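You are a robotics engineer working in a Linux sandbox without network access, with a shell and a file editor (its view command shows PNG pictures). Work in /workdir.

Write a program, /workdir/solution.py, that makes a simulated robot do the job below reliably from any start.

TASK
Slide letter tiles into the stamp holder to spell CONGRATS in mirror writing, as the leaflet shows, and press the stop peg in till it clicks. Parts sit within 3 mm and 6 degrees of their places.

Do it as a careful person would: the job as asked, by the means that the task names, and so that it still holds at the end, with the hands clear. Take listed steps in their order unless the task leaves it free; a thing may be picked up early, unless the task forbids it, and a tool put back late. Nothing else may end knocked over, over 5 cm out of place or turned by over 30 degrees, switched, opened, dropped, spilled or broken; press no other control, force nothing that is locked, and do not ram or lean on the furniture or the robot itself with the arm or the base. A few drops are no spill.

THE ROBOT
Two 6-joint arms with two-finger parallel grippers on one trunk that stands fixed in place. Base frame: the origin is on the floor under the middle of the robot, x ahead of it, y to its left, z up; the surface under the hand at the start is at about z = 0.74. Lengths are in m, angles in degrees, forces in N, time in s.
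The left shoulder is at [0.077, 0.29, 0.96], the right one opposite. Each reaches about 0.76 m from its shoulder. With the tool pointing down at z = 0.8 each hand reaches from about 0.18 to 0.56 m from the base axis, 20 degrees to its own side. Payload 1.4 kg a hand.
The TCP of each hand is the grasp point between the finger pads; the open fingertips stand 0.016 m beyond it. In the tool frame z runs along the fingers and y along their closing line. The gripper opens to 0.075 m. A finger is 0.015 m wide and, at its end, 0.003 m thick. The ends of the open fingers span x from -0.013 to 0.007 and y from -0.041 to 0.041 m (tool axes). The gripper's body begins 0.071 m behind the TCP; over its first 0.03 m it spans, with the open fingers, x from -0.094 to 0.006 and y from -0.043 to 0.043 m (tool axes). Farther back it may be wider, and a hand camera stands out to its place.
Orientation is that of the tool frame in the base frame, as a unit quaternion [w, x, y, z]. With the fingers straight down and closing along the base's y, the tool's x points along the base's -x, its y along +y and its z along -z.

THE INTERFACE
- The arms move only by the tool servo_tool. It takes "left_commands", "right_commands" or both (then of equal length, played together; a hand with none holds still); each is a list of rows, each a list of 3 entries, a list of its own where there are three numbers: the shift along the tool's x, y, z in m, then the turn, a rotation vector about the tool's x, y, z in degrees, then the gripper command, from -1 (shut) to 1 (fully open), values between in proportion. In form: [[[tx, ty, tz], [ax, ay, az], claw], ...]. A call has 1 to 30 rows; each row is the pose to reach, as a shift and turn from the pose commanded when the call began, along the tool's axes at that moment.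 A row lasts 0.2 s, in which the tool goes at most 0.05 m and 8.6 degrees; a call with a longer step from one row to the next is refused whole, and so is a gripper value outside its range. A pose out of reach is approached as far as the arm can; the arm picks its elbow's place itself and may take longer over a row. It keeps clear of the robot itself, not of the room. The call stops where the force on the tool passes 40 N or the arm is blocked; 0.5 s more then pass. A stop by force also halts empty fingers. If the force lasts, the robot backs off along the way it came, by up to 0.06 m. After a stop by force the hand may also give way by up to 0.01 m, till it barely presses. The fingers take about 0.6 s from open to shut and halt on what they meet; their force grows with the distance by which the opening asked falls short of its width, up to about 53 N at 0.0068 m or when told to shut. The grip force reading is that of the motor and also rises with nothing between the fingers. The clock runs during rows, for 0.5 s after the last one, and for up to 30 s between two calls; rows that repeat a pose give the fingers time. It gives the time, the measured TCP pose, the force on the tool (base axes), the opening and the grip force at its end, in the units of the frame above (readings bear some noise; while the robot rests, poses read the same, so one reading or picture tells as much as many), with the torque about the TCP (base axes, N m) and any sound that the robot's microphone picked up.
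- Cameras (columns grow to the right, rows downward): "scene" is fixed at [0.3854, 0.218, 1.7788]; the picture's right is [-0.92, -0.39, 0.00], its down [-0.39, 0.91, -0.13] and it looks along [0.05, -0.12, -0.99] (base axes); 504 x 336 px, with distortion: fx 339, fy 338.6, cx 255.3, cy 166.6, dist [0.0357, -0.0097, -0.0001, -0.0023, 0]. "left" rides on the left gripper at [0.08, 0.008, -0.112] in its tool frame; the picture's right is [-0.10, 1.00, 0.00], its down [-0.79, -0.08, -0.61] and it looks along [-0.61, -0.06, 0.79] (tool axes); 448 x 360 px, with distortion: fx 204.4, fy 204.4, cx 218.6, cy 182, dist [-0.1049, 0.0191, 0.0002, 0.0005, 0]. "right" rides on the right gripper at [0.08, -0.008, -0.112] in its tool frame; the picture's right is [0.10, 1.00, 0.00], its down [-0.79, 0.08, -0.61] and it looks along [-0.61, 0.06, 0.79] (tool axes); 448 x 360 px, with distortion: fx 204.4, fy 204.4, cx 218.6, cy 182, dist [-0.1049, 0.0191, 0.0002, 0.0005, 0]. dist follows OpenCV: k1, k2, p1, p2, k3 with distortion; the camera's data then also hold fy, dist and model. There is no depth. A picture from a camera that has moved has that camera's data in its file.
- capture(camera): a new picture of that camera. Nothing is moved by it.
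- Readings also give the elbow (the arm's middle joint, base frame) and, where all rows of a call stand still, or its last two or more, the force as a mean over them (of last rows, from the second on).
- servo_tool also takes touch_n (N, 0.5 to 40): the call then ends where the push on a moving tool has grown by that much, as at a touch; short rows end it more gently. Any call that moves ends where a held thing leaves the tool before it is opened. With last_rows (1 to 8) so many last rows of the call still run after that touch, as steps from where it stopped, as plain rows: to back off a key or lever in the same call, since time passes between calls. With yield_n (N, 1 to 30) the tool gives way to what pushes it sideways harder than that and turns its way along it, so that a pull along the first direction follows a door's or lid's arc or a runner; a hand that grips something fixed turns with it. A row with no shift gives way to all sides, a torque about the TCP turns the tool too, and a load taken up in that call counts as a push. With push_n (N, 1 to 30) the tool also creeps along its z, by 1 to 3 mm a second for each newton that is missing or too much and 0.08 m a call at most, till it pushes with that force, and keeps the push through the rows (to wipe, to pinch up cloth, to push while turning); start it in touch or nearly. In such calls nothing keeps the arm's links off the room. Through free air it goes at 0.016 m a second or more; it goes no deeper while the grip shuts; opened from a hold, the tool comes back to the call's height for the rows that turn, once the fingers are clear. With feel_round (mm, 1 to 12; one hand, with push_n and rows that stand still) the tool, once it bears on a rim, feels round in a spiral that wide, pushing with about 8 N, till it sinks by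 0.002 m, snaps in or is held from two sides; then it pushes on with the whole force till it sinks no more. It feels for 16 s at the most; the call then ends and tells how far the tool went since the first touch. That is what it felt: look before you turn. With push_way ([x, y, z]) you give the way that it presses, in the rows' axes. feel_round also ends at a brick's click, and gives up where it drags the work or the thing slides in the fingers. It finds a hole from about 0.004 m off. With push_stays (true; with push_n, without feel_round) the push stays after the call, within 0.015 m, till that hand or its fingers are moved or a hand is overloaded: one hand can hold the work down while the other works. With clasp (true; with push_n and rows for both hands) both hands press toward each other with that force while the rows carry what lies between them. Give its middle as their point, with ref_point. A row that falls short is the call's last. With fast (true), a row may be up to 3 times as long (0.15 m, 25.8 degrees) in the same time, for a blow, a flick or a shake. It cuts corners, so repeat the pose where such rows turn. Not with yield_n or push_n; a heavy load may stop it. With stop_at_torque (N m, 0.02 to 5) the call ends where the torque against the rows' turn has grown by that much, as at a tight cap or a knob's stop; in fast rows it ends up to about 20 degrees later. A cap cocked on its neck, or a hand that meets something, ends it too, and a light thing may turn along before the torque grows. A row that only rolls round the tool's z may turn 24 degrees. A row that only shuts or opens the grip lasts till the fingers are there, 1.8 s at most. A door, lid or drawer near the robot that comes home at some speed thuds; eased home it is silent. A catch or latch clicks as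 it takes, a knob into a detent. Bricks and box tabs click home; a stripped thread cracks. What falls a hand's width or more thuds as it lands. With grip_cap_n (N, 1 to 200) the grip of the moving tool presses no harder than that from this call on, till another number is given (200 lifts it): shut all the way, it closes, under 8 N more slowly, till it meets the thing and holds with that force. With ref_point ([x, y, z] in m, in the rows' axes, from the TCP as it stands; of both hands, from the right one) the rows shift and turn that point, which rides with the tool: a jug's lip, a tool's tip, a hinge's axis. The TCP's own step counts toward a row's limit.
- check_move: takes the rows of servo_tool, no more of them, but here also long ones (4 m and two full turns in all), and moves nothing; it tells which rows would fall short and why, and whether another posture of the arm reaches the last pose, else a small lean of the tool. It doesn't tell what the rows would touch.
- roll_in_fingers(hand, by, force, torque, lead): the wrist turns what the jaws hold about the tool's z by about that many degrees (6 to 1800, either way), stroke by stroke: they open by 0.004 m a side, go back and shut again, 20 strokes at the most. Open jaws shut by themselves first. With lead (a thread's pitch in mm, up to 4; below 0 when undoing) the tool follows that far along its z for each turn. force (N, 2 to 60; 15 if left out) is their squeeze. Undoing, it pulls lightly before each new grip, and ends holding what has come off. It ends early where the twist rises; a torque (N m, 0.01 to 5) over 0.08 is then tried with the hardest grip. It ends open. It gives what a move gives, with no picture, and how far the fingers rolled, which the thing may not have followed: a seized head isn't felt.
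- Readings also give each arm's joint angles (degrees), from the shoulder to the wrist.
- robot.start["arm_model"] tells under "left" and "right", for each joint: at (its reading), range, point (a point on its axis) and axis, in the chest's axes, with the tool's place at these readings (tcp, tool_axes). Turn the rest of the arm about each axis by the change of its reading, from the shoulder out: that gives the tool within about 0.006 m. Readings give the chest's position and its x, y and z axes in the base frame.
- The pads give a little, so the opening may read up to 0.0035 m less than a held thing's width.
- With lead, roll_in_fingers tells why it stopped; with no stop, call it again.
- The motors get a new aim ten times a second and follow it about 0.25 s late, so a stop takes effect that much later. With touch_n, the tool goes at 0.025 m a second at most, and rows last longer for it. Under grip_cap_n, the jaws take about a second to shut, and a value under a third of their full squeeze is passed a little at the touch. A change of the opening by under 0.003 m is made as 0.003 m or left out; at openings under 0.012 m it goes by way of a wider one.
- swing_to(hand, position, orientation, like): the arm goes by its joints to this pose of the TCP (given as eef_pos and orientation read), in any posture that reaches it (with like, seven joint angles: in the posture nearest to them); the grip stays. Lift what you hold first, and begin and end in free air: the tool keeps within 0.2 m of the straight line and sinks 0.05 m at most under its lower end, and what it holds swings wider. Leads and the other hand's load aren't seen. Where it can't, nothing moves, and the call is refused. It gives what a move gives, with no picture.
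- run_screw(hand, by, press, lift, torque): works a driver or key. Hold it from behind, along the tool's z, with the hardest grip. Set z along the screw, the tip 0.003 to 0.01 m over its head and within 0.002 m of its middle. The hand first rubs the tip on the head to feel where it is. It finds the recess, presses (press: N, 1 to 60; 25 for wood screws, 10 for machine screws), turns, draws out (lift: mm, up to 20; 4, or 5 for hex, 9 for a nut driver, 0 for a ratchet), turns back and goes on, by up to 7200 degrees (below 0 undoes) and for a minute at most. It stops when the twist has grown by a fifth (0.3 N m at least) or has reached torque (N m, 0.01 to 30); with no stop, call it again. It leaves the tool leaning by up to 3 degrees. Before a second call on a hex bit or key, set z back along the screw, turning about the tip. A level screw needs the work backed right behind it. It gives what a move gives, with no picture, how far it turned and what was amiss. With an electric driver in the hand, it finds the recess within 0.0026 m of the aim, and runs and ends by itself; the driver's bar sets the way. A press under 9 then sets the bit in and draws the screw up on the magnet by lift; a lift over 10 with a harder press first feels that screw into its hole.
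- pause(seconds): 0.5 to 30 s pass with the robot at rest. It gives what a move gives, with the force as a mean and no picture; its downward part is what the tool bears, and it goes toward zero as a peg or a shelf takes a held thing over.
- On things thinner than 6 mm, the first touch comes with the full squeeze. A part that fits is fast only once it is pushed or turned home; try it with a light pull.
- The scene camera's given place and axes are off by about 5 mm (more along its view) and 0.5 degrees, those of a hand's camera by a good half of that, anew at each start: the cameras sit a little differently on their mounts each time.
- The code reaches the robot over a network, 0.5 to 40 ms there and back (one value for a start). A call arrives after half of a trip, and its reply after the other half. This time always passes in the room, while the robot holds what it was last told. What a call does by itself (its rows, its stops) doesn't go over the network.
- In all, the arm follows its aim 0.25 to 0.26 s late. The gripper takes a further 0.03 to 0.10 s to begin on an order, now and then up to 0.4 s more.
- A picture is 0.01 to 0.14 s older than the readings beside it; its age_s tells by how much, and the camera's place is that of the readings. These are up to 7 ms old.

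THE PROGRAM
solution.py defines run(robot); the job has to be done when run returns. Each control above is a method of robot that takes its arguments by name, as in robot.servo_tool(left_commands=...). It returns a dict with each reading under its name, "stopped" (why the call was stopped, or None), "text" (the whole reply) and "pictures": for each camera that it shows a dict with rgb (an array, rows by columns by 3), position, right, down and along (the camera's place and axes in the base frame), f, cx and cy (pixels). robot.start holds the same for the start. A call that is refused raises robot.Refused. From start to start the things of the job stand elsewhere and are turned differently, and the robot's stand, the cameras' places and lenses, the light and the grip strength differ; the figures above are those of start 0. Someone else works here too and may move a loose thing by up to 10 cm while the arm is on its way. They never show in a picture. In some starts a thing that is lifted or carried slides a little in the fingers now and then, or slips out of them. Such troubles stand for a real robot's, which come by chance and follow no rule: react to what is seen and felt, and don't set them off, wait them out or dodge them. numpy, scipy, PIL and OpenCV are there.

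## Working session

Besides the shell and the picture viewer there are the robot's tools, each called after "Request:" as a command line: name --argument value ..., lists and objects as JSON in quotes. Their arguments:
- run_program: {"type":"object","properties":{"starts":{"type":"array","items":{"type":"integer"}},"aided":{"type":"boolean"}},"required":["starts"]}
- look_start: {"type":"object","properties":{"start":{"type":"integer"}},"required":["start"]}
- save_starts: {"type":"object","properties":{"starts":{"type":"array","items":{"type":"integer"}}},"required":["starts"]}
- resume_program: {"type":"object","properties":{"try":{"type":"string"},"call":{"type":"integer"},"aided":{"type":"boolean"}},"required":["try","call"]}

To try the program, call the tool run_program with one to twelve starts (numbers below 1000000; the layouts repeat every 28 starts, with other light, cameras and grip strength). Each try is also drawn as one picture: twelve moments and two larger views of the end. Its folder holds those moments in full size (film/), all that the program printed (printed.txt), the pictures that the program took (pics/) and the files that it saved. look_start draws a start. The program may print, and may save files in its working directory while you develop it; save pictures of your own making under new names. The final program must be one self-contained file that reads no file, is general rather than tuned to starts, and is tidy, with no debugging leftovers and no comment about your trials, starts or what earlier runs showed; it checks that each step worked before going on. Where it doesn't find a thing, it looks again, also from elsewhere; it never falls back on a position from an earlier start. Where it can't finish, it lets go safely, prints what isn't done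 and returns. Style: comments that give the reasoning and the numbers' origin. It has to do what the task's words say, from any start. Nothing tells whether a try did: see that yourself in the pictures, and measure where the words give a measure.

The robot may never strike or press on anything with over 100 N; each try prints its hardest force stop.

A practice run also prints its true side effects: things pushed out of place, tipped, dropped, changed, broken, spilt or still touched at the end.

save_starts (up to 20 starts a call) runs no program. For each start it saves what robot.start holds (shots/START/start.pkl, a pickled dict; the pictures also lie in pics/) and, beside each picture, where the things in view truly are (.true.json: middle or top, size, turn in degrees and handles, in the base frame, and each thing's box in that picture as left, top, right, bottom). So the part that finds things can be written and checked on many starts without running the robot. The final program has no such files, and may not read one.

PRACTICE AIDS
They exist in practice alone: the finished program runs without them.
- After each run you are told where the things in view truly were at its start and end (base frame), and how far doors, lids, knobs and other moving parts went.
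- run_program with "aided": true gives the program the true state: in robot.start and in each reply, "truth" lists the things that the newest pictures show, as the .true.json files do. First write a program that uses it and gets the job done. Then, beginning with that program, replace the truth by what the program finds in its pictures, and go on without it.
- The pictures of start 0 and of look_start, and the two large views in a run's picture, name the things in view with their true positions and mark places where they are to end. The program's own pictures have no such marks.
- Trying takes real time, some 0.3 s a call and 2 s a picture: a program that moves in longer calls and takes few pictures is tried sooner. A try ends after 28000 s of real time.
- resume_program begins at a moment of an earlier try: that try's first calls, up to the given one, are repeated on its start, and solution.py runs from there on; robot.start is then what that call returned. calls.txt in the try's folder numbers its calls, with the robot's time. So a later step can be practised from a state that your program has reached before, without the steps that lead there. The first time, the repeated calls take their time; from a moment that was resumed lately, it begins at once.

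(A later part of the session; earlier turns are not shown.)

```bash
cd /workdir; ls; ls dev dev/parts; wc dev/parts/*.py; cat dev/mk.sh dev/sm.sh dev/wrap.py dev/lg.py
```

```text
dev
pics
runs
shots
solution.py
start0
dev:
__pycache__
build.py
cal1.py
cal2.py
cal3.py
cal4.py
crop.py
data.py
fit_006_start8.pkl
fit_007_start0.pkl
fit_007_start24.pkl
fit_007_start27.pkl
fit_007_start5.pkl
fit_009_start8.pkl
glyph.pkl
glyph.py
grip.py
hold1.py
kdata.pkl
kin.py
lay.py
lay2.py
lg.py
m.png
main.py
mk.sh
mont.py
ov.py
ov0.png
ov16.png
parts
pb.py
res.pkl
sm.sh
st1.py
st2.py
st3.py
sv.py
t1.py
t10.py
t2.py
t3.py
t4.py
t5.py
t6.py
t7.py
t8.py
t9.py
vis.py
wrap.py

dev/parts:
__pycache__
a_geom.py
b_shapes.py
c_picture.py
d_world.py
e_plan.py
f_arm.py
g_job.py
  157   855  6027 dev/parts/a_geom.py
  145  1001  6837 dev/parts/b_shapes.py
  147  1008  7679 dev/parts/c_picture.py
  319  2206 17679 dev/parts/d_world.py
  245  1736 13389 dev/parts/e_plan.py
   66   348  3038 dev/parts/f_arm.py
  346  1666 15120 dev/parts/g_job.py
 1425  8820 69769 total
#!/bin/sh
cd /workdir; python dev/build.py; cat dev/main.py dev/wrap.py > solution.py; python -c "import ast;ast.parse(open('solution.py').read())" && python -c "import solution" 
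#!/bin/sh
# summary of runs
for r in /workdir/runs/$1*; do echo "#### $r $(grep '^==' $r/trace.txt | sed "s/== //; s/ at call.*//; s/[][']//g" | awk '{printf "%s%s ", substr($1,1,2), $2}')"; grep -v '^==' $r/trace.txt | grep -E '^!!|^  call|Error|^cpu|^end|Refused' | cut -c1-200; done

# ======== development wrapper: logs everything, never steers
import pickle as _pk, copy as _cp, time as _tm, traceback as _tb, sys as _sys
np.set_printoptions(suppress=True, precision=1, linewidth=200)
_LOG = []; _OUT = open('trace.txt', 'w')
def _say(*a): print(*a, file=_OUT, flush=True)
def _truths(tr):
    T = {}
    for t in tr or ():
        n = t['name']; n = n[7].upper() if 'tile' in n else {'stamp holder': 'holder', 'teal stop peg': 'peg'}.get(n, n)
        if n: T[n] = (np.array(t['centre']) * 1e3 - TABLE, t['yaw'], t['tilt'], t['foot_top_z'][0] * 1e3 - 740)
    return T
class _Robot:
    def __init__(s, r): s.r = r; s.start = r.start; s.Refused = r.Refused; s.n = 0; s.T = {}; s.T0 = {}; s.data = None
    def __getattr__(s, k):
        def f(**kw):
            s.n += 1; r = getattr(s.r, k)(**kw)
            if k == 'capture': s.T.update(_truths(r.get('truth'))); s.T0 = {**s.T, **s.T0}; s.data = r['pictures'][kw['camera']]
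            else:
                extra = [l for l in r['text'].split('\n') if not l.startswith(('time', 'left_', 'right_', 'chest', 'head pan', 'left joints', 'right joints'))]
                if extra: _say('  call', s.n, k, extra)
                _LOG.append(dict(n=s.n, kind=k, reply={a: b for a, b in r.items() if a not in ('pictures', 'truth')}, kw=kw))
            return r
        return f
_snap = Job.snap
def _snap2(s, arm):
    W = s.world; before = _cp.deepcopy(W.__dict__ | {'marks': None, 'tried': None}); before['cov'] = before['cov'].astype(np.float32)
    out = _snap(s, arm); R = s.robot; f = _sys._getframe(1)
    while f.f_code.co_name in ('confirm', 'felt'): f = f.f_back
    name = f.f_locals.get('name')
    _LOG.append(dict(n=R.n, kind='snap', before=before, data=R.data, hand=arm.hand, q=arm.q, aim=arm.aim, width=arm.width, T=dict(R.T), where=f.f_code.co_name, name=name))
    msg = f'{R.n:4d} {f.f_code.co_name} {arm.hand[0]} {name or ""} w{arm.width:.1f} '
    if name in W.places and 'holder' in W.places and W.carrier(name) in ('room', 'holder', arm.hand):
        P = W.pose(name, s.tool(arm))
        msg += f'share {out.get(name, -1):.2f} h {out.get("holder", -1):.2f} '
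        msg += f'inhand {twist(inv(s.tool(arm)) @ P)[:3]} ' if f.f_code.co_name == 'take' else f'est {twist(inv(W.pose("holder")) @ P)} '
        if name in R.T and 'holder' in R.T:
            h, t = R.T['holder'], R.T[name]
            msg += f'true {apply(turn(Z, -h[1]), (t[0] - h[0])[None])[0][:2]} z{t[3]:.0f} yaw{(t[1] - h[1] + 180) % 360 - 180:.0f} tilt{t[2]:.0f}'
    _say(msg, 'F', np.array(arm.reply[arm.hand + '_contact_force']), 'strain', arm.aim - arm.q)
    return out
Job.snap = _snap2
def _step(k):
    g = getattr(Job, k)
    def f(s, *a, **kw):
        _say(f'== {k} {[x for x in a if isinstance(x, str)]} at call {s.robot.n}')
        try: return g(s, *a, **kw)
        except Trouble as e: _say('!! trouble', e) if not getattr(e, 'said', 0) else 0; e.said = 1; raise
    setattr(Job, k, f)
for _k in ('take', 'seat', 'slide', 'stand_down', 'drag', 'recover', 'search', 'draw_holder', 'refind_holder'):
    if hasattr(Job, _k): _step(_k)
_run = run
def run(robot):
    t0 = _tm.process_time(); R = _Robot(robot)
    try: _run(R)
    except Exception: _say(_tb.format_exc()); print(_tb.format_exc()[-600:])
    _say('end', {n: (R.T[n][0] - t[0]).round().tolist() for n, t in R.T0.items() if n not in (*WORD, 'peg') and norm(R.T[n][0] - t[0]) > 2})
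    _say('cpu', round(_tm.process_time() - t0), 'calls', R.n)
    _pk.dump(dict(log=_LOG, start={k: v for k, v in robot.start.items()}), open('log.pkl', 'wb'))
from data import *
np.set_printoptions(precision=1)
def getlog(run): return pickle.load(open(glob.glob(f'/workdir/runs/{run}*/log.pkl')[0],'rb'))['log']
def world_of(e):
    W=World.__new__(World); W.__dict__.update(e['before']); W.cov=W.cov.astype(float); return W
def pic_of(e): return Picture(e['data'],e['hand'],e['q'],e['aim'],e['width'])
```

```bash
cd /workdir; cat dev/parts/a_geom.py dev/parts/b_shapes.py dev/parts/c_picture.py
```

```text
"""Set CONGRATS in mirror writing in the stamp holder and lock it with the stop peg.

The arms are soft and read their pose wrongly by degrees, while a tile fits the holder
with under 2 mm to spare. So one Kalman filter (World) learns the arms' errors and the
things' places together from the hand cameras, and every step is aimed, and afterwards
checked, by a picture.

Lengths are in mm and angles in degrees. The room frame is the base frame, but with
z counted from the table top.
"""
import itertools

import cv2
import numpy as np
from scipy import ndimage
from scipy.spatial import ConvexHull
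from scipy.spatial.transform import Rotation

# ---------------------------------------------------------------------------- poses

X, Y, Z = np.eye(3)
TABLE = 740 * Z


def frame(position=(0, 0, 0), rotation=(0, 0, 0)):
    """4 x 4 poses from positions and rotation vectors; leading axes broadcast."""
    p, r = np.broadcast_arrays(np.asarray(position, float), np.asarray(rotation, float))
    pose = np.zeros(p.shape[:-1] + (4, 4))
    turned = Rotation.from_rotvec(np.radians(r.reshape(-1, 3))).as_matrix()
    pose[..., :3, :3] = turned.reshape(p.shape + (3,))
    pose[..., :3, 3] = p
    pose[..., 3, 3] = 1
    return pose


def turn(axis, angle):
    return frame(rotation=np.multiply.outer(angle, axis))


def twist(pose):
    """The position and rotation vector of poses, as six numbers."""
    r = Rotation.from_matrix(pose[..., :3, :3].reshape(-1, 3, 3)).as_rotvec(degrees=True)
    return np.concatenate([pose[..., :3, 3], r.reshape(pose.shape[:-2] + (3,))], -1)


def apply(pose, points):
    """The points (n x 3) as each of the poses places them."""
    return points @ np.swapaxes(pose[..., :3, :3], -1, -2) + pose[..., None, :3, 3]


def heading(pose):
    return np.degrees(np.arctan2(pose[..., 1, 0], pose[..., 0, 0]))


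def norm(v):
    return np.linalg.norm(v, axis=-1)


def unit(v):
    return v / np.maximum(norm(v), 1e-9)[..., None]


inv = np.linalg.inv


def hanging(position, yaw, tilt=0, lean=0):
    """Tool poses with the fingers down and the camera looking towards yaw.

    tilt swings the fingertips towards yaw, about their closing line; lean sideways.
    """
    return frame(position) @ turn(Z, yaw) @ turn(-Y, tilt) @ turn(X, lean) @ turn(Y, 180)


# ----------------------------------------------------------------------- kinematics

# The chain of robot.start["arm_model"], restated with all joints at zero: turntable,
# shoulder, elbow, wrist pitch, wrist yaw, roll. The limits leave room for friction.
SIDE = {"left": 1, "right": -1}
LINKS = np.array([(0, 0, 0), (20, 0, 0), (0, 0, 264), (-60, 0, 245), (0, 0, 74), (0, 0, 0)])
AXES = np.array([Z, Y, Y, Y, X, Z])
TCP = np.array([44, 0, 166.3])
LOW = np.array([-100, -40, 21, -84, -60, -114])
HIGH = np.array([100, 112, 165, 84, 60, 114])
# Rough masses (kg) and mass centres of the links. Only their proportions count: what
# a given load does to a joint is learned on the way.
MASSES = np.array([0, 1.5, 1.0, 0.45, 0.4, 0.7])
CENTRES = np.array([(0, 0, 0), (0, 0, 132), (-30, 0, 122), (0, 0, 52), (0, 0, 0), (5, 0, 60)])


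def shoulder(hand):
    return np.array([60, 300 * SIDE[hand], 220.0])


def chain(hand, q):
    """The frames of the six joints and of the tool."""
    frames = [frame(shoulder(hand))]
    for link, axis, angle in zip(LINKS, AXES, np.moveaxis(q, -1, 0)):
        frames.append(frames[-1] @ frame(link, np.multiply.outer(angle, axis)))
    return np.stack(frames[1:] + [frames[-1] @ frame(TCP)], -3)


def forward(hand, q):
    return chain(hand, q)[..., -1, :, :]


def backward(hand, pose, straightest):
    """Elbow-up joint angles. With the elbow at its straightest, the pose may fall short."""
    wrist = pose[..., :3, 3] - pose[..., :3, :3] @ TCP - shoulder(hand)
    table = np.degrees(np.arctan2(wrist[..., 1], wrist[..., 0]))
    m = turn(-Z, table) @ pose
    pitch = np.arctan2(m[..., 0, 2], m[..., 2, 2]) % (2 * np.pi)
    out = norm(wrist[..., :2]) - LINKS[1, 0] - LINKS[4, 2] * np.sin(pitch)
    up = wrist[..., 2] - LINKS[4, 2] * np.cos(pitch)
    upper, fore = norm(LINKS[2:4])
    crank = np.arctan2(-LINKS[3, 0], LINKS[3, 2])
    bend = np.arccos(np.clip((out**2 + up**2 - upper**2 - fore**2) / (2 * upper * fore), -1, 1))
    bend = np.maximum(bend, np.radians(straightest) - crank)
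    lift = np.arctan2(out, up) - np.arctan2(fore * np.sin(bend), upper + fore * np.cos(bend))
    elbow = bend + crank
    yaw, roll = -np.arcsin(np.clip(m[..., 1, 2], -1, 1)), np.arctan2(m[..., 1, 0], m[..., 1, 1])
    return np.stack([table, *np.degrees([lift, elbow, pitch - lift - elbow, yaw, roll])], -1)


def slack(q):
    """How far the joint nearest to its limit is from it."""
    return np.minimum(q - LOW, HIGH - q).min(-1)


def load(q):
    """The torque (N m) that the arm's weight puts on each joint."""
    frames = chain("left", q)[..., :6, :3, :]
    centres = np.einsum("...jab,jb->...ja", frames[..., :3], CENTRES) + frames[..., 3]
    moment = np.flip(np.cumsum(np.flip(MASSES[:, None] * centres, -2), -2), -2)
    moment -= np.cumsum(MASSES[::-1])[::-1, None] * frames[..., 3]
    return np.einsum("...ja,...jab,jb->...j", np.cross(moment, -9.81e-3 * Z), frames[..., :3], AXES)


def jacobian(hand, q, point):
    """How a frame fixed to the tool moves, in its own axes, per degree of each joint."""
    poses = forward(hand, q + np.vstack([np.zeros(6), 0.01 * np.eye(6)])) @ point
    return twist(inv(poses[0]) @ poses[1:]).T / 0.01


def room(position):
    return 1000 * np.array(position) - TABLE


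def read_joints(hand, reply):
    """The joint angles read to 0.1 degrees only, so the finer TCP reading is blended in."""
    j, s = reply[hand + "_joint angles"], -SIDE[hand]
    q = np.array([s * j[0], j[1], j[3], j[4], s * (j[5] - 90), s * j[6]])
    tool = forward(hand, q)
    moves = tool[:3, :3] @ jacobian(hand, q, np.eye(4))[:3]
    miss = room(reply[hand + "_eef_pos"]) - tool[:3, 3]
    return q + moves.T @ np.linalg.solve(moves @ moves.T + 3 * np.eye(3), miss)


# --------------------------------------------------------------------------- shapes
# All sizes were measured in calibrated close-ups. Each thing's origin is the middle of
# its underside.


def box(x0, x1, y0, y1, z0, z1):
    return np.array(list(itertools.product((x0, x1), (y0, y1), (z0, z1))), float)


def level(outline, z):
    return np.array([(x, y, z) for x, y in outline], float)


def prism(outline, z0, z1):
    return np.vstack([level(outline, z0), level(outline, z1)])


def arc(x, y, rx, ry, start=0, end=360):
    angles = np.radians(np.linspace(start, end, round(abs(end - start) / 22.5) + 1))
    return [(x + rx * np.cos(a), y + ry * np.sin(a)) for a in angles]


def bevelled(x, y):
    """A rectangle's closed outline, with 1 mm off its corners."""
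    side = [(x, 1 - y), (x, y - 1), (x - 1, y), (1 - x, y)]
    return side + [(-a, -b) for a, b in side] + side[:1]


def wires(outline, z0, z1):
    """All edges of the prism over a closed outline."""
    low, high = level(outline, z0), level(outline, z1)
    return [low, high, *zip(low[1:], high[1:])]


def pieces(lines, length):
    """Cut polylines into pieces of about this length; gives their middles and spans."""
    middles, spans = [], []
    for a, b in (pair for line in lines for pair in zip(line, line[1:])):
        a, span = np.array(a, float), np.subtract(b, a)
        n = max(1, round(norm(span) / length))
        middles += [a + span * (i + 0.5) / n for i in range(n)]
        spans += [span / n] * n
    return np.array(middles), np.array(spans)


class Solid:
    """A union of convex parts, each given by its corners."""

    def __init__(self, *parts):
        faces = [np.unique(ConvexHull(part).equations.round(5), axis=0) for part in parts]
        self.corners = np.vstack(parts)
        self.faces = np.vstack(faces)
        self.firsts = np.cumsum([0] + [len(f) for f in faces[:-1]])

    def heights(self, points):
        return points @ self.faces[:, :3].T + self.faces[:, 3]

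    def distance(self, points):
        """Negative inside; outside never more than the true distance."""
        return np.maximum.reduceat(self.heights(points), self.firsts, -1).min(-1)

    def entry(self, eye, points, swell=0.0):
        """Where the rays from the eye (0) through the points (1) enter; inf if never."""
        a, b = self.heights(eye) - swell, self.heights(points) - swell
        t = a / np.where(a == b, -1e-9, a - b)
        enter = np.maximum.reduceat(np.where(a > b, t, -np.inf), self.firsts, -1)
        leave = np.minimum.reduceat(np.where(a > b, np.inf, t), self.firsts, -1)
        return np.where((enter < leave) & (leave > 0), enter, np.inf).min(-1)


# A tile is a pink cube on a foot that stands out along y, with a dark letter on top.
HALF, TILE_TOP, FOOT_Y, FOOT_TOP, LETTER_Z = 11, 20.4, 16, 3.4, 21.75
BODY, FOOT = bevelled(HALF, HALF), bevelled(HALF, FOOT_Y)
TILE = Solid(prism(BODY, 0.3, TILE_TOP), prism(FOOT, 0.3, FOOT_TOP))
TILE_EDGES = pieces(wires(BODY, 0.3, TILE_TOP) + wires(FOOT, 0.3, FOOT_TOP), 5)
# The middle lines of the letters, mirrored as on the tiles, upright along y. E and Y
# are spare tiles: they are known so as not to be taken for others.
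STROKE = 2.6
HALF_S = [(-5.4, 5.3), (-3, 7.1), (0, 7.6), (3.2, 7.1), (5.8, 5), (6.2, 2.6), (4.2, 0.5), (0, 0)]
GLYPHS = {
    "S": [HALF_S, [(-x, -y) for x, y in HALF_S]],
    "T": [[(-6.6, 7.4), (6.6, 7.4)], [(0, 7.4), (0, -7.4)]],
    "A": [[(-7, -7.4), (-0.4, 7.4), (0.4, 7.4), (7, -7.4)], [(-5, -3.3), (5, -3.3)]],
    "R": [[(5.3, -7.4), (5.3, 7.5), *arc(-1.5, 3.6, 4.2, 3.9, 90, 270), (5.3, -0.3)],
          [(-1, -1), (-6, -7.4)]],
    "G": [[*arc(0.3, 0, 6.7, 7.5, 135, -178), (-0.2, -0.3)]],
    "N": [[(-6, 7.4), (-6, -7.4)], [(-5.3, -7.4), (5.3, 7.4)], [(6, 7.4), (6, -7.4)]],
    "O": [arc(0, 0, 6.7, 7.5)],
    "C": [arc(-0.3, 0, 6.7, 7.5, -135, 135)],
    "E": [[(-5, 7.5), (5.3, 7.5), (5.3, -7.5), (-5, -7.5)], [(5.3, 0), (-3.3, 0)]],
    "Y": [[(-6.3, 7.4), (0, -0.5), (6.3, 7.4)], [(0, -0.5), (0, -7.4)]],
}
GLYPH_LINES = {letter: pieces([level(line, LETTER_Z) for line in lines], 3)
               for letter, lines in GLYPHS.items()}
REVERSIBLE = "SNO"  # these look the same upside down
WORD = "CONGRATS"[::-1]  # the leaflet's order: the S goes in first, to the closed end

# The holder is a T slot along x, closed at -x. At +x its lips are cut away, which leaves
# a flared bay for loading, with the peg's hole in its floor.
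END, FLANK, FLOOR, WALL_TOP, LIP_TOP = 111, 29, 14, 18.1, 21
STOP, SLOT, LIP_END, THROAT, MOUTH, HOLE = -101.2, 11.7, 73.1, 16.4, 18.5, 87.1
LIP = [(STOP, SLOT), (67.6, SLOT), (LIP_END, 14.5), (LIP_END, FLANK), (-END, FLANK)]
WALL = [(LIP_END, FLANK), (LIP_END, THROAT), (END, MOUTH), (END, FLANK), (LIP_END, FLANK)]
MIRROR = np.array([1, -1, 1])
HALF_PARTS = [prism(LIP, WALL_TOP, LIP_TOP), prism(WALL, 0, WALL_TOP),
              box(-END, LIP_END, THROAT, FLANK, 0, WALL_TOP)]
HALF_LINES = [level([(STOP, 0), *LIP, (-END, 0)], LIP_TOP), level(LIP[:2], WALL_TOP),
              level(WALL, WALL_TOP), level([*WALL[1:3], (END, 0)], FLOOR),
              level([(-END, 0), (-END, FLANK), (END, FLANK), (END, 0)], 0),
              level([(STOP, 0), (STOP, SLOT)], FLOOR), prism([(END, MOUTH)], FLOOR, WALL_TOP),
              prism([(END, FLANK)], 0, WALL_TOP), prism([(-END, FLANK)], 0, LIP_TOP)]
HOLDER = Solid(box(-END, END, -FLANK, FLANK, 0, FLOOR), box(-END, STOP, -FLANK, FLANK, 0, LIP_TOP),
               *HALF_PARTS, *(part * MIRROR for part in HALF_PARTS))
HOLDER_EDGES = pieces([*HALF_LINES, *(line * MIRROR for line in HALF_LINES),
                       level(arc(HOLE, 0, 5.5, 5.5), FLOOR)], 9)

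# The peg is a teal knob on a pin; it stands in a wooden block as high as the holder's floor.
PIN, KNOB, PEG_TOP = 8, 11, 29
PEG = Solid(prism(arc(0, 0, KNOB, KNOB), PIN, PEG_TOP), prism(arc(0, 0, 4, 4), 0, PIN))
PEG_EDGES = pieces(wires(arc(0, 0, KNOB, KNOB), PIN, PEG_TOP), 6)
BLOCK = Solid(prism(arc(0, 0, 29, 29), 0, FLOOR))  # 40 mm square, turned any way

SOLIDS = {"holder": HOLDER, "peg": PEG, **dict.fromkeys(GLYPHS, TILE)}
EDGES = {"holder": HOLDER_EDGES, "peg": PEG_EDGES, **dict.fromkeys(GLYPHS, TILE_EDGES)}

TIP = 16  # the fingertips stand this far beyond the TCP
FULL_WIDTH = 75


def finger(width):
    """A wedge that thickens outwards and away from the camera, in tool axes."""
    y = width / 2
    return np.vstack([box(-4, 6, y, y + 3, TIP, TIP), box(-55, 6, y, y + 28, -60, -60)])


def gripper(width):
    """The fingers at this opening, their slides, the body and its motor."""
    y = width / 2 + 30
    return [finger(width), finger(width) * MIRROR, box(-60, 6, -y, y, -72, -58),
            box(-94, 6, -43, 43, -102, -68), box(-76, -12, -32, 32, -200, -100)]


CAMERA = Rotation.from_rotvec([0, -0.65, 0]).apply(box(-17, 17, -26, 26, -17, 17)) + (88, 0, -122)


# ------------------------------------------------------------------------- pictures


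def templates():
    """Every letter at every 5 degrees, as a zero-mean unit pattern within the top face."""
    grid = np.arange(-10, 11.0)
    spots = np.stack(np.meshgrid(grid, grid, [0], indexing="ij"), -1).reshape(-1, 3)
    disc = norm(spots) < 10.5
    turned = apply(turn(-Z, YAWS), spots[disc])[..., None, :2]
    patterns = []
    for lines in GLYPHS.values():
        dots = pieces(lines, 0.7)[0]
        ink = np.clip((STROKE / 2 - norm(turned - dots).min(-1)) / 2 + 0.5, 0, 1)
        patterns.append(unit(ink - ink.mean(-1, keepdims=True)))
    return disc, np.array(patterns)


YAWS = np.arange(0, 360, 5.0)
DISC, TEMPLATES = templates()
BEARINGS = np.array(arc(0, 0, 1, 1, 0, 157.5))


class Picture:
    """One picture of a hand camera, and the arm's state as it was taken."""

    def __init__(self, data, hand, q, aim, width):
        self.hand, self.q, self.aim, self.gripper = hand, q, aim, Solid(*gripper(width))
        self.focal = np.array([data["f"], data["fy"]])
        self.centre = np.array([data["cx"], data["cy"]])
        self.lens = np.array(data["dist"], float)
        rgb = np.asarray(data["rgb"], np.float32)
        self.size = np.array(rgb.shape[1::-1])
        # The brightest unsaturated pixels are the grey table; they give the colour cast.
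        bright = rgb.mean(2)
        grey = (bright < 245) & (np.ptp(rgb, axis=2) < 0.3 * bright)
        grey &= bright >= np.percentile(bright[grey], 70) if grey.any() else False
        if grey.any():
            rgb = rgb / np.median(rgb[grey] / bright[grey][:, None], 0)
        self.light = rgb.mean(2)
        self.red, self.blue = rgb[..., 0] - rgb[..., 1], rgb[..., 2] - rgb[..., 1]

    def project(self, points):
        """Pixels of points in the camera's frame. The lens model holds up to r2 = 3.5."""
        xy = points[..., :2] / np.maximum(points[..., 2:], 1)
        r2 = np.minimum((xy * xy).sum(-1, keepdims=True), 3.5)
        k1, k2, p1, p2, k3 = self.lens
        bent = xy * (1 + r2 * (k1 + r2 * (k2 + r2 * k3)))
        bent += 2 * xy.prod(-1, keepdims=True) * (p1, p2) + (r2 + 2 * xy * xy) * (p2, p1)
        return bent * self.focal + self.centre

    def shows(self, points, margin=5):
        pixels = self.project(points)
        return (points[..., 2] > 30) & ((pixels > margin) & (pixels < self.size - margin)).all(-1)

    def meet(self, camera, pixel, z):
        """Where the ray through a pixel meets the height z; None if it points up."""
        flat = ((pixel - self.centre) / self.focal).reshape(1, 1, 2)
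        ray = camera[:3, :3] @ np.append(cv2.undistortPoints(flat, np.eye(3), self.lens), 1)
        return camera[:3, 3] + ray * (z - camera[2, 3]) / ray[2] if ray[2] < -0.1 else None

    def sample(self, image, pixels):
        return ndimage.map_coordinates(image, [pixels[..., 1], pixels[..., 0]], order=1,
                                       mode="nearest")

    def blobs(self, colour):
        """The pixels of each patch of "pink" or "teal" that lies wholly in the picture."""
        red, blue, light = (cv2.GaussianBlur(c, (0, 0), 0.8)
                            for c in (self.red, self.blue, self.light + 8))
        # Tiles are a third redder than green; wood is so too, but lacks their blue.
        mask = (red > 0.15 * light) & (blue > 0) if colour == "pink" else red < -0.3 * light
        mask = ndimage.binary_fill_holes(ndimage.binary_closing(mask))
        count, labels, stats, _ = cv2.connectedComponentsWithStats(mask.astype(np.uint8))
        return [np.argwhere(labels == k)[:, ::-1] for k in range(1, count)
                if 30 < stats[k, 4] < 9000 and (stats[k, :2] > 2).all()
                and (stats[k, :2] + stats[k, 2:4] < self.size - 2).all()]

    def misfit(self, camera, blob, solid, poses):
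        """How badly a blob's widths in eight directions suit the solid at each pose.

        Size counts less than shape, as it goes with the camera's uncertain height.
        """
        seen = np.ptp(blob @ BEARINGS.T, axis=0) + 3  # the colour test trims 3 px off
        due = np.ptp(self.project(apply(inv(camera) @ poses, solid.corners)) @ BEARINGS.T, axis=-2)
        ratio = np.log(seen / np.maximum(due, 1))
        return np.hypot(ratio.std(-1), ratio.mean(-1) / 3)

    def detail(self, camera, point):
        """Pixels per mm on a level surface at a point, the foreshortened way."""
        ray = camera[..., :3, 3] - point
        return self.focal[0] * ray[..., 2] / norm(ray) ** 2

    def read_tile(self, camera, blob):
        """A pink blob's letter, pose and score; None unless it reads beyond doubt."""
        middle = self.meet(camera, blob.mean(0), 9)
        if middle is None or self.detail(camera, middle) < 0.28:
            return None
        middle[2] = 0
        # The outline tells the foot's direction, which an O alone would not.
        misfit = self.misfit(camera, blob, TILE, frame(middle) @ turn(Z, YAWS))
        if misfit.min() > 0.08:
            return None
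        grid = np.arange(-13, 14.0)
        spots = middle + np.stack(np.meshgrid(grid, grid, [LETTER_Z], indexing="ij"), -1)
        top = self.sample(self.light, self.project(apply(inv(camera), spots[:, :, 0])))
        windows = np.lib.stride_tricks.sliding_window_view(-top, (21, 21)).reshape(49, -1)[:, DISC]
        match = TEMPLATES @ unit(windows - windows.mean(1, keepdims=True)).T
        score = match - 2.5 * (misfit - misfit.min())[:, None]
        letter, yaw, shift = np.unravel_index(score.argmax(), score.shape)
        lead = score.max() - np.delete(score, letter, 0).max()
        pose = frame(middle + (shift // 7 - 3, shift % 7 - 3, 0), YAWS[yaw] * Z)
        # Drawings on the leaflet and half-hidden tiles score up to 0.7.
        return (list(GLYPHS)[letter], pose, score.max()) if score.max() > 0.72 and lead > 0.06 else None

    def read_peg(self, camera, blob):
        """The same for a teal blob. The peg is told from its drawings by the wood round it."""
        middle = self.meet(camera, blob.mean(0), FLOOR + KNOB)
        if middle is None or self.detail(camera, middle) < 0.28:
            return None
        pose = frame((*middle[:2], FLOOR - PIN))
        ring = self.project(apply(inv(camera) @ pose, level(arc(0, 0, 16, 16), PIN)))
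        wood = np.mean(self.sample(self.red - self.blue, ring) > 0.25 * self.sample(self.light, ring))
        return ("peg", pose, wood) if wood > 0.4 and self.misfit(camera, blob, PEG, pose) < 0.12 else None

    def responses(self, kind, pixels, spans, normals, offsets):
        """How clearly an edge of this kind lies at each offset along each normal; 1 will do.

        Contrast is taken relative to the light there, so that shadows do not matter.
        """
        along = np.linspace(-0.35, 0.35, 5)[:, None] * spans[:, None, None]
        spots = pixels[:, None, None] + offsets[:, None, None] * normals[:, None, None] + along
        light = self.sample(self.light, spots).mean(2)

        def slope(profile, sigma, order):
            return ndimage.gaussian_filter1d(profile, sigma / STEP, 1, order, mode="nearest") / STEP**order

        ambient = light.mean(1, keepdims=True) + 12
        if kind == "metal":  # shiny: a step either way, or a thin line
            return np.hypot(slope(light, 0.6, 1), 1.3 * slope(light, 0.75, 2)) / ambient / 0.025
        if kind == "ink":
            return slope(light, 1.0, 2) / ambient / 0.04
        colour = self.sample(self.red, spots).mean(2) * (1 if kind == "pink" else -1)
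        return -slope(colour, 0.7, 1) / ambient / 0.04


STEP = 0.25  # px between the samples across an edge
```

```bash
cd /workdir; cat dev/parts/d_world.py
```

```text
# ------------------------------------------------------------- what is believed true

# How an arm's true pose differs from its readings: the usual value and the spread
# of each part, from fits to pictures taken over the whole workspace.
ARM_ERRORS = {
    "base": ((0, 0, 0, 0, -0.6, 0), (10, 3, 3, 0.3, 0.4, 0.3)),  # the arm's foot, moved and tipped
    "offset": ((0, 0, 0, 0, 0, 0), (1, 3, 3, 3, 2.5, 3)),  # the joints' zeros
    "sag": ((0, 0.045, 0.04, 0.5, 0.8, 0), (0, 0.04, 0.08, 0.3, 0.4, 0)),  # degrees per N m of weight
    "play": ((0.19, 0.08, 0.06, 0.07, 0.11, 0.08), (0.08,) * 6),  # the link trails its motor
    "mount": ((0, 0, 0, 0, 0, 0), (3, 3, 3, 0.4, 0.4, 0.4)),  # the camera on the hand
    "swell": ((0, -0.4, 0, 0, 0, 0), (0.1, 0.3, 0, 0, 0, 0)),  # px by which pink and teal spread
    "rest": ((0, 0, 0, 0, 0, 0), (0.08, 0.1, 0.12, 0.15, 0.15, 0.15)),  # holds only nearby
}
# A joint stops this far short of its command (measured on slow steps).
FRICTION = np.array([0.3, 1.4, 1.1, 0.75, 0.75, 0.9])


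def flat(shift, angle):
    """The spread of a thing that lies flat on something."""
    return np.array([shift, shift, 0, 0, 0, angle], float)


class World:
    """An iterated Kalman filter over both arms' errors and all things' poses.

    A thing's pose is its last stated place, in its carrier's frame (the room, the holder
    or a hand), times a small correction that is part of the state.
    """

    def __init__(self, start):
        keys = [*itertools.product(SIDE, ARM_ERRORS), *SOLIDS]
        self.slot = {key: slice(6 * i, 6 * i + 6) for i, key in enumerate(keys)}
        self.x = np.zeros(6 * len(keys))
        self.cov = np.zeros((len(self.x),) * 2)
        self.mounts, self.last_view, self.places = {}, {}, {}
        for hand in SIDE:
            for part, (usual, spread) in ARM_ERRORS.items():
                self.x[self.slot[hand, part]] = usual
                self.loosen((hand, part), spread)
            data = start["pictures"][hand]
            axes = Rotation.from_matrix(np.transpose([data["right"], data["down"], data["along"]]))
            camera = frame(room(data["position"]), axes.as_rotvec(degrees=True))
            self.mounts[hand] = inv(forward(hand, read_joints(hand, start))) @ camera

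    def loosen(self, key, spread):
        self.cov[self.slot[key], self.slot[key]] += np.diag(np.square(spread))

    def put(self, name, pose, spread, carrier="room"):
        """State a thing's place anew and forget what was known of it."""
        self.places[name] = carrier, pose
        self.x[self.slot[name]] = self.cov[self.slot[name]] = self.cov[:, self.slot[name]] = 0
        self.loosen(name, spread)

    def carrier(self, name):
        return self.places[name][0] if name in self.places else None

    def moved(self, key, x=None):
        x = (self.x if x is None else x)[..., self.slot[key]]
        return frame(x[..., :3], x[..., 3:])

    def local(self, name, x=None):
        """A thing's pose in its carrier's frame."""
        return self.places[name][1] @ self.moved(name, x)

    def pose(self, name, tool=None, x=None):
        """A thing's pose in the room; for a held thing, give the tool's."""
        carrier, pose = self.carrier(name), self.local(name, x)
        if carrier == "holder":
            return self.pose("holder", x=x) @ pose
        return pose if carrier == "room" else tool @ pose

    def bias(self, hand, q, trail, x):
        """True minus read joint angles; trail (-1 to 1) is the side the play lies on."""
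        offset, sag, play, rest = (x[..., self.slot[hand, part]]
                                   for part in ("offset", "sag", "play", "rest"))
        return offset + sag * load(q) + play * trail + rest

    def base(self, hand, x=None):
        return frame(shoulder(hand)) @ self.moved((hand, "base"), x) @ frame(-shoulder(hand))

    def tool(self, hand, q, aim=None, x=None):
        """The tool's true pose when the joints read q and are commanded to aim."""
        trail = 0 if aim is None else np.clip((q - aim) / FRICTION, -1, 1)
        true = q + self.bias(hand, q, trail, self.x if x is None else x)
        return self.base(hand, x) @ forward(hand, true)

    def joints(self, hand, tool):
        """What the joints read when the tool truly has this pose."""
        offset = self.x[self.slot[hand, "offset"]]
        true = backward(hand, inv(self.base(hand)) @ tool, LOW[2] + max(offset[2], -4))
        return true - self.bias(hand, true - offset, 0, self.x)

    def lens(self, hand, x=None):
        """The camera's pose in the tool's frame."""
        return self.mounts[hand] @ self.moved((hand, "mount"), x)

    def camera(self, picture):
        return self.tool(picture.hand, picture.q, picture.aim) @ self.lens(picture.hand)

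    def in_camera(self, picture, x):
        """The poses of all things in the camera's frame, for one state or many."""
        tool = self.tool(picture.hand, picture.q, picture.aim, x)
        back = inv(tool @ self.lens(picture.hand, x))
        return {name: back @ self.pose(name, tool, x) for name in self.places
                if self.carrier(name) in ("room", "holder", picture.hand)}

    def linearise(self, picture, points):
        """For each thing's points: their pixels, and how these change with the state."""
        free = np.flatnonzero(self.cov.diagonal())
        poses = self.in_camera(picture, np.vstack([self.x, self.x + 1e-3 * np.eye(len(self.x))[free]]))
        result = {}
        for name, some in points.items():
            pixels = picture.project(apply(poses[name], some))
            slopes = np.zeros(pixels.shape[1:] + self.x.shape)
            slopes[..., free] = np.moveaxis(pixels[1:] - pixels[0], 0, -1) / 1e-3
            result[name] = pixels[0], slopes
        return result

    def fit(self, picture, prior, marks, noise):
        """Move the state to suit the marks; gives the new covariance.

        A thing's marks are points of it, directions in the picture, the pixels found for
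        them, which count only along those directions, and which swell each is subject to.
        Neighbouring marks err alike, so those of one thing weigh no more than ten together.
        """
        gain, swell = np.eye(len(prior)), self.slot[picture.hand, "swell"]
        if not marks:
            self.x = prior.copy()
        for _ in range(3 if marks else 0):
            rows, misses, weights = [], [], []
            linear = self.linearise(picture, {name: m[0] for name, m in marks.items()})
            for name, (pixels, slopes) in linear.items():
                _, normals, found, swells = marks[name]
                rows.append(np.einsum("na,nak->nk", normals, slopes))
                rows[-1][:, swell] = swells
                misses.append(((found - pixels) * normals).sum(1) - swells @ self.x[swell])
                weights.append(np.full(len(found), min(1, 10 / len(found)) / noise**2))
            rows, misses, weights = map(np.concatenate, (rows, misses, weights))
            wanted, trust = misses + rows @ (self.x - prior), np.ones(len(misses))
            for _ in range(4):  # stray marks lose their weight
                weighted = rows.T * (weights * trust)
                gain = inv(np.eye(len(prior)) + self.cov @ weighted @ rows)
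                step = gain @ self.cov @ (weighted @ wanted)
                trust = 1 / (1 + ((wanted - rows @ step) / (1.5 * noise)) ** 2)
            self.x = prior + step
        cov = gain @ self.cov
        return (cov + cov.T) / 2

    def recognise(self, picture):
        """Read loose tiles and the peg. One that isn't where it was believed is put anew."""
        camera, marks = self.camera(picture), {}
        readings = [picture.read_tile(camera, blob) for blob in picture.blobs("pink")]
        readings += [picture.read_peg(camera, blob) for blob in picture.blobs("teal")]
        for name, pose, _ in sorted(filter(None, readings), key=lambda r: -r[2]):
            if name in marks or self.carrier(name) not in (None, "room"):
                continue
            points = level([(10, 0), (0, 10), (-10, 0), (0, -10)], LETTER_Z)
            agrees = name in self.places
            if agrees:
                period = 1e-3 if name == "peg" else 180 if name in REVERSIBLE else 360
                angle = heading(inv(pose) @ self.pose(name))
                pose = pose @ turn(Z, period * round(angle / period))
                agrees = abs(angle - period * round(angle / period)) < 20
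            found = picture.project(apply(inv(camera) @ pose, points))
            if agrees:
                pixels, slopes = self.linearise(picture, {name: points})[name]
                miss, slope = (found - pixels).mean(0), slopes.mean(0)
                agrees = miss @ np.linalg.solve(slope @ self.cov @ slope.T + np.eye(2), miss) < 20
            if not agrees:
                self.put(name, pose, flat(60, 0 if name == "peg" else 20))
            marks[name] = (np.repeat(points, 2, 0), np.tile(np.eye(2), (4, 1)),
                           np.repeat(found, 2, 0), np.zeros((8, 6)))
        return marks

    def outline(self, picture, name, poses):
        """A thing's edges that should show: middles, spans and outward sign, by kind."""
        solid, eye = SOLIDS[name], inv(poses[name])[:3, 3]

        def entry(other, points, swell):
            back = inv(poses[other]) @ poses[name]
            return SOLIDS[other].entry(apply(back, eye[None])[0], apply(back, points), swell)

        kinds = {{"holder": "metal", "peg": "teal"}.get(name, "pink"): EDGES[name]}
        if name in GLYPHS:
            kinds["ink"] = GLYPH_LINES[name]
        to_tool = self.lens(picture.hand) @ poses[name]
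        others = [other for other in poses if other != name]
        for kind, (points, spans) in kinds.items():
            across = unit(np.cross(spans, points - eye))
            keep, sign = picture.shows(apply(poses[name], points)), np.ones(len(points))
            if kind in ("pink", "teal"):  # colour shows only the silhouette
                outer, inner = (np.isfinite(solid.entry(eye, points + s * across)) for s in (0.2, -0.2))
                keep &= outer != inner
                sign[outer] = -1
            else:
                keep &= solid.entry(eye, points, -0.1) > 0.999
            points, spans, sign, across = points[keep], spans[keep], sign[keep], across[keep]
            held = self.carrier(name) == picture.hand
            keep = picture.gripper.entry(apply(to_tool, eye[None])[0], apply(to_tool, points),
                                         -0.5 if held else 3) > 1
            for other in others if keep.any() else ():
                keep &= entry(other, points, 1 if name == "holder" else -0.7) > 1
                if kind == "pink" and other in GLYPHS:  # no edge between pink and pink
                    keep &= np.isinf(entry(other, points + 2 * sign[:, None] * across, 0))
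            if keep.any():
                yield kind, points[keep], spans[keep] * sign[keep, None]

    def trace(self, picture, name, poses, reach):
        """Find a thing's edges: its marks, and how many were looked for.

        First the whole outline is shifted, by up to reach px, to where it suits best.
        """
        offsets = np.arange(-reach - 4, reach + 4.1, STEP)
        found = []
        for kind, points, spans in self.outline(picture, name, poses):
            pixels, a, b = (picture.project(apply(poses[name], points + s * spans)) for s in (0, -0.5, 0.5))
            normals = unit(b - a)[:, ::-1] * (1, -1)
            strength = picture.responses(kind, pixels, b - a, normals, offsets)
            swells = np.tile([kind == "pink", kind == "teal", 0, 0, 0, 0], (len(points), 1))
            found.append([v[norm(spans) * norm(b - a) > 3] for v in (points, pixels, normals, strength, swells)])
        if sum(len(some[0]) for some in found) < 8:
            return None, 0
        points, pixels, normals, strength, swells = map(np.concatenate, zip(*found))
        n = np.arange(len(points))
        shifts = np.mgrid[-reach:reach + 0.1:0.5, -reach:reach + 0.1:0.5].reshape(2, -1).T
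        shifts = shifts[norm(shifts) <= reach]
        votes = np.tanh(strength / 3)[n, np.round((shifts @ normals.T - offsets[0]) / STEP).astype(int)]
        shift = shifts[np.argmax(votes.mean(1) * (1 - 0.15 * (norm(shifts) / (reach + 1)) ** 2))]
        away = offsets - (normals @ shift)[:, None]
        k = np.where(np.abs(away) < 1.8, strength, -np.inf).argmax(1)
        before, peak, after = strength[n, k - 1], strength[n, k], strength[n, k + 1]
        good = (peak > 1) & (peak >= before) & (peak >= after)
        offset = offsets[k] + STEP / 2 * (after - before) / np.maximum(2 * peak - before - after, 1e-6)
        return [v[good] for v in (points, normals, pixels + normals * offset[:, None], swells)], len(points)

    def update(self, picture):
        """Learn from a picture. Gives, for each thing in view, the share of its edges found."""
        hand = picture.hand
        # What is left of an arm's error fades over some 20 degrees of travel or 2 of strain.
        now = np.append(picture.q, 10 * (picture.aim - picture.q) * (np.abs(picture.aim - picture.q) > 2 * FRICTION))
        kept = 0.9 * np.exp(-norm(now - self.last_view.get(hand, now)) / 20)
        self.last_view[hand], rest = now, self.slot[hand, "rest"]
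        self.x[rest] *= kept
        self.cov[rest] *= kept
        self.cov[:, rest] *= kept
        self.loosen((hand, "rest"), np.sqrt(1 - kept**2) * np.array(ARM_ERRORS["rest"][1]))

        self.loosen((hand, "swell"), (0.02, 0.15, 0, 0, 0, 0))

        read = self.recognise(picture)
        prior = self.x.copy()
        cov = self.fit(picture, prior, read, 1.5)
        poses = self.in_camera(picture, self.x)
        near = [name for name, pose in poses.items() if picture.shows(apply(pose, SOLIDS[name].corners)).any()
                and norm(pose[:3, 3]) < 450]
        reach = {}
        for name, (_, slopes) in self.linearise(picture, {name: np.zeros((1, 3)) for name in near}).items():
            reach[name] = min(2 + round(2.5 * np.sqrt(np.trace(slopes[0] @ cov @ slopes[0].T))), 12)
        shares = {}
        for first in (True, False, False):
            marks = {}
            for name in near:
                some, sought = self.trace(picture, name, poses, reach[name] if first else 0)
                if sought:
                    shares[name] = len(some[0]) / sought
                    if shares[name] > 0.4:
                        marks[name] = some
            if marks:
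                cov = self.fit(picture, prior, marks, 0.5)
                poses = self.in_camera(picture, self.x)
        self.cov, self.marks = cov, marks
        return shares

    def edge_map(self, pictures, spots):
        """Edges at level spots, averaged over the pictures; the phase is twice their angle."""
        edges, cover = 0, 2
        for picture in pictures:
            camera, lens = self.camera(picture), self.lens(picture.hand)
            points = apply(inv(camera), spots)
            seen = picture.shows(points) & (picture.detail(camera, spots) > 0.25)
            seen[seen] = picture.gripper.entry(lens[:3, 3], apply(lens, points[seen]), 5) > 1
            dx, dy = np.gradient(np.log(picture.sample(picture.light, picture.project(points)) + 12))
            slope = (dx + 1j * dy) ** 2
            edges, cover = edges + seen * slope / (np.abs(slope) + 0.03**2), cover + seen
        # What lies at another height smears out, and is taken off with the wider blur.
        return ndimage.gaussian_filter(edges / cover, 0.8) - ndimage.gaussian_filter(edges / cover, 4)

    def find_holder(self, pictures):
        """Put the holder where its edges suit the pictures best; gives the share found."""
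        cell, half = 2, 60
        spots = np.moveaxis(np.mgrid[0:900:cell, -600:600:cell, 20:21][..., 0], 0, -1) + 0.0
        edges = self.edge_map(pictures, spots).astype(np.complex64)[..., None].view(np.float32)
        points, spans = pieces([line * m for line in HALF_LINES[:3:2] for m in (1, MIRROR)], cell)
        best, yaws = np.full(np.subtract(edges.shape[:2], 2 * half), -np.inf), 0
        for yaw in range(0, 360, 2):
            pattern = np.zeros((2 * half + 1, 2 * half + 1, 1), np.complex64)
            i, j = np.round(apply(turn(Z, yaw), points)[:, :2] / cell + half).astype(int).T
            # The few cross edges count thrice: they tell it from the table's long ones.
            across = unit(spans)[:, :2] @ (1j, -1)
            pattern[i, j, 0] = across**2 * np.exp(2j * np.radians(yaw)) * (1 + 2 * across.real**2)
            score = cv2.matchTemplate(edges, pattern.view(np.float32), cv2.TM_CCORR)
            best, yaws = np.maximum(best, score), np.where(score > best, yaw, yaws)
        tried = []
        for _ in range(5):
            i, j = np.unravel_index(best.argmax(), best.shape)
            best[max(i - 5, 0):i + 6, max(j - 5, 0):j + 6] = -np.inf
            for yaw in yaws[i, j] + np.array([0, 180]):
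                pose = frame(spots[i + half, j + half] * (1, 1, 0), yaw * Z)
                self.put("holder", pose, flat(4, 2))
                traces = [self.trace(p, "holder", self.in_camera(p, self.x), 3) for p in pictures
                          if p.detail(self.camera(p), pose[:3, 3]) > 0.25]
                found = sum(len(marks[0]) for marks, sought in traces if sought)
                tried.append((found / (50 + sum(sought for _, sought in traces)), pose))
        share, pose = max(tried, key=lambda t: t[0])
        self.put("holder", pose, flat(4, 2))
        self.tried = tried
        return share
```

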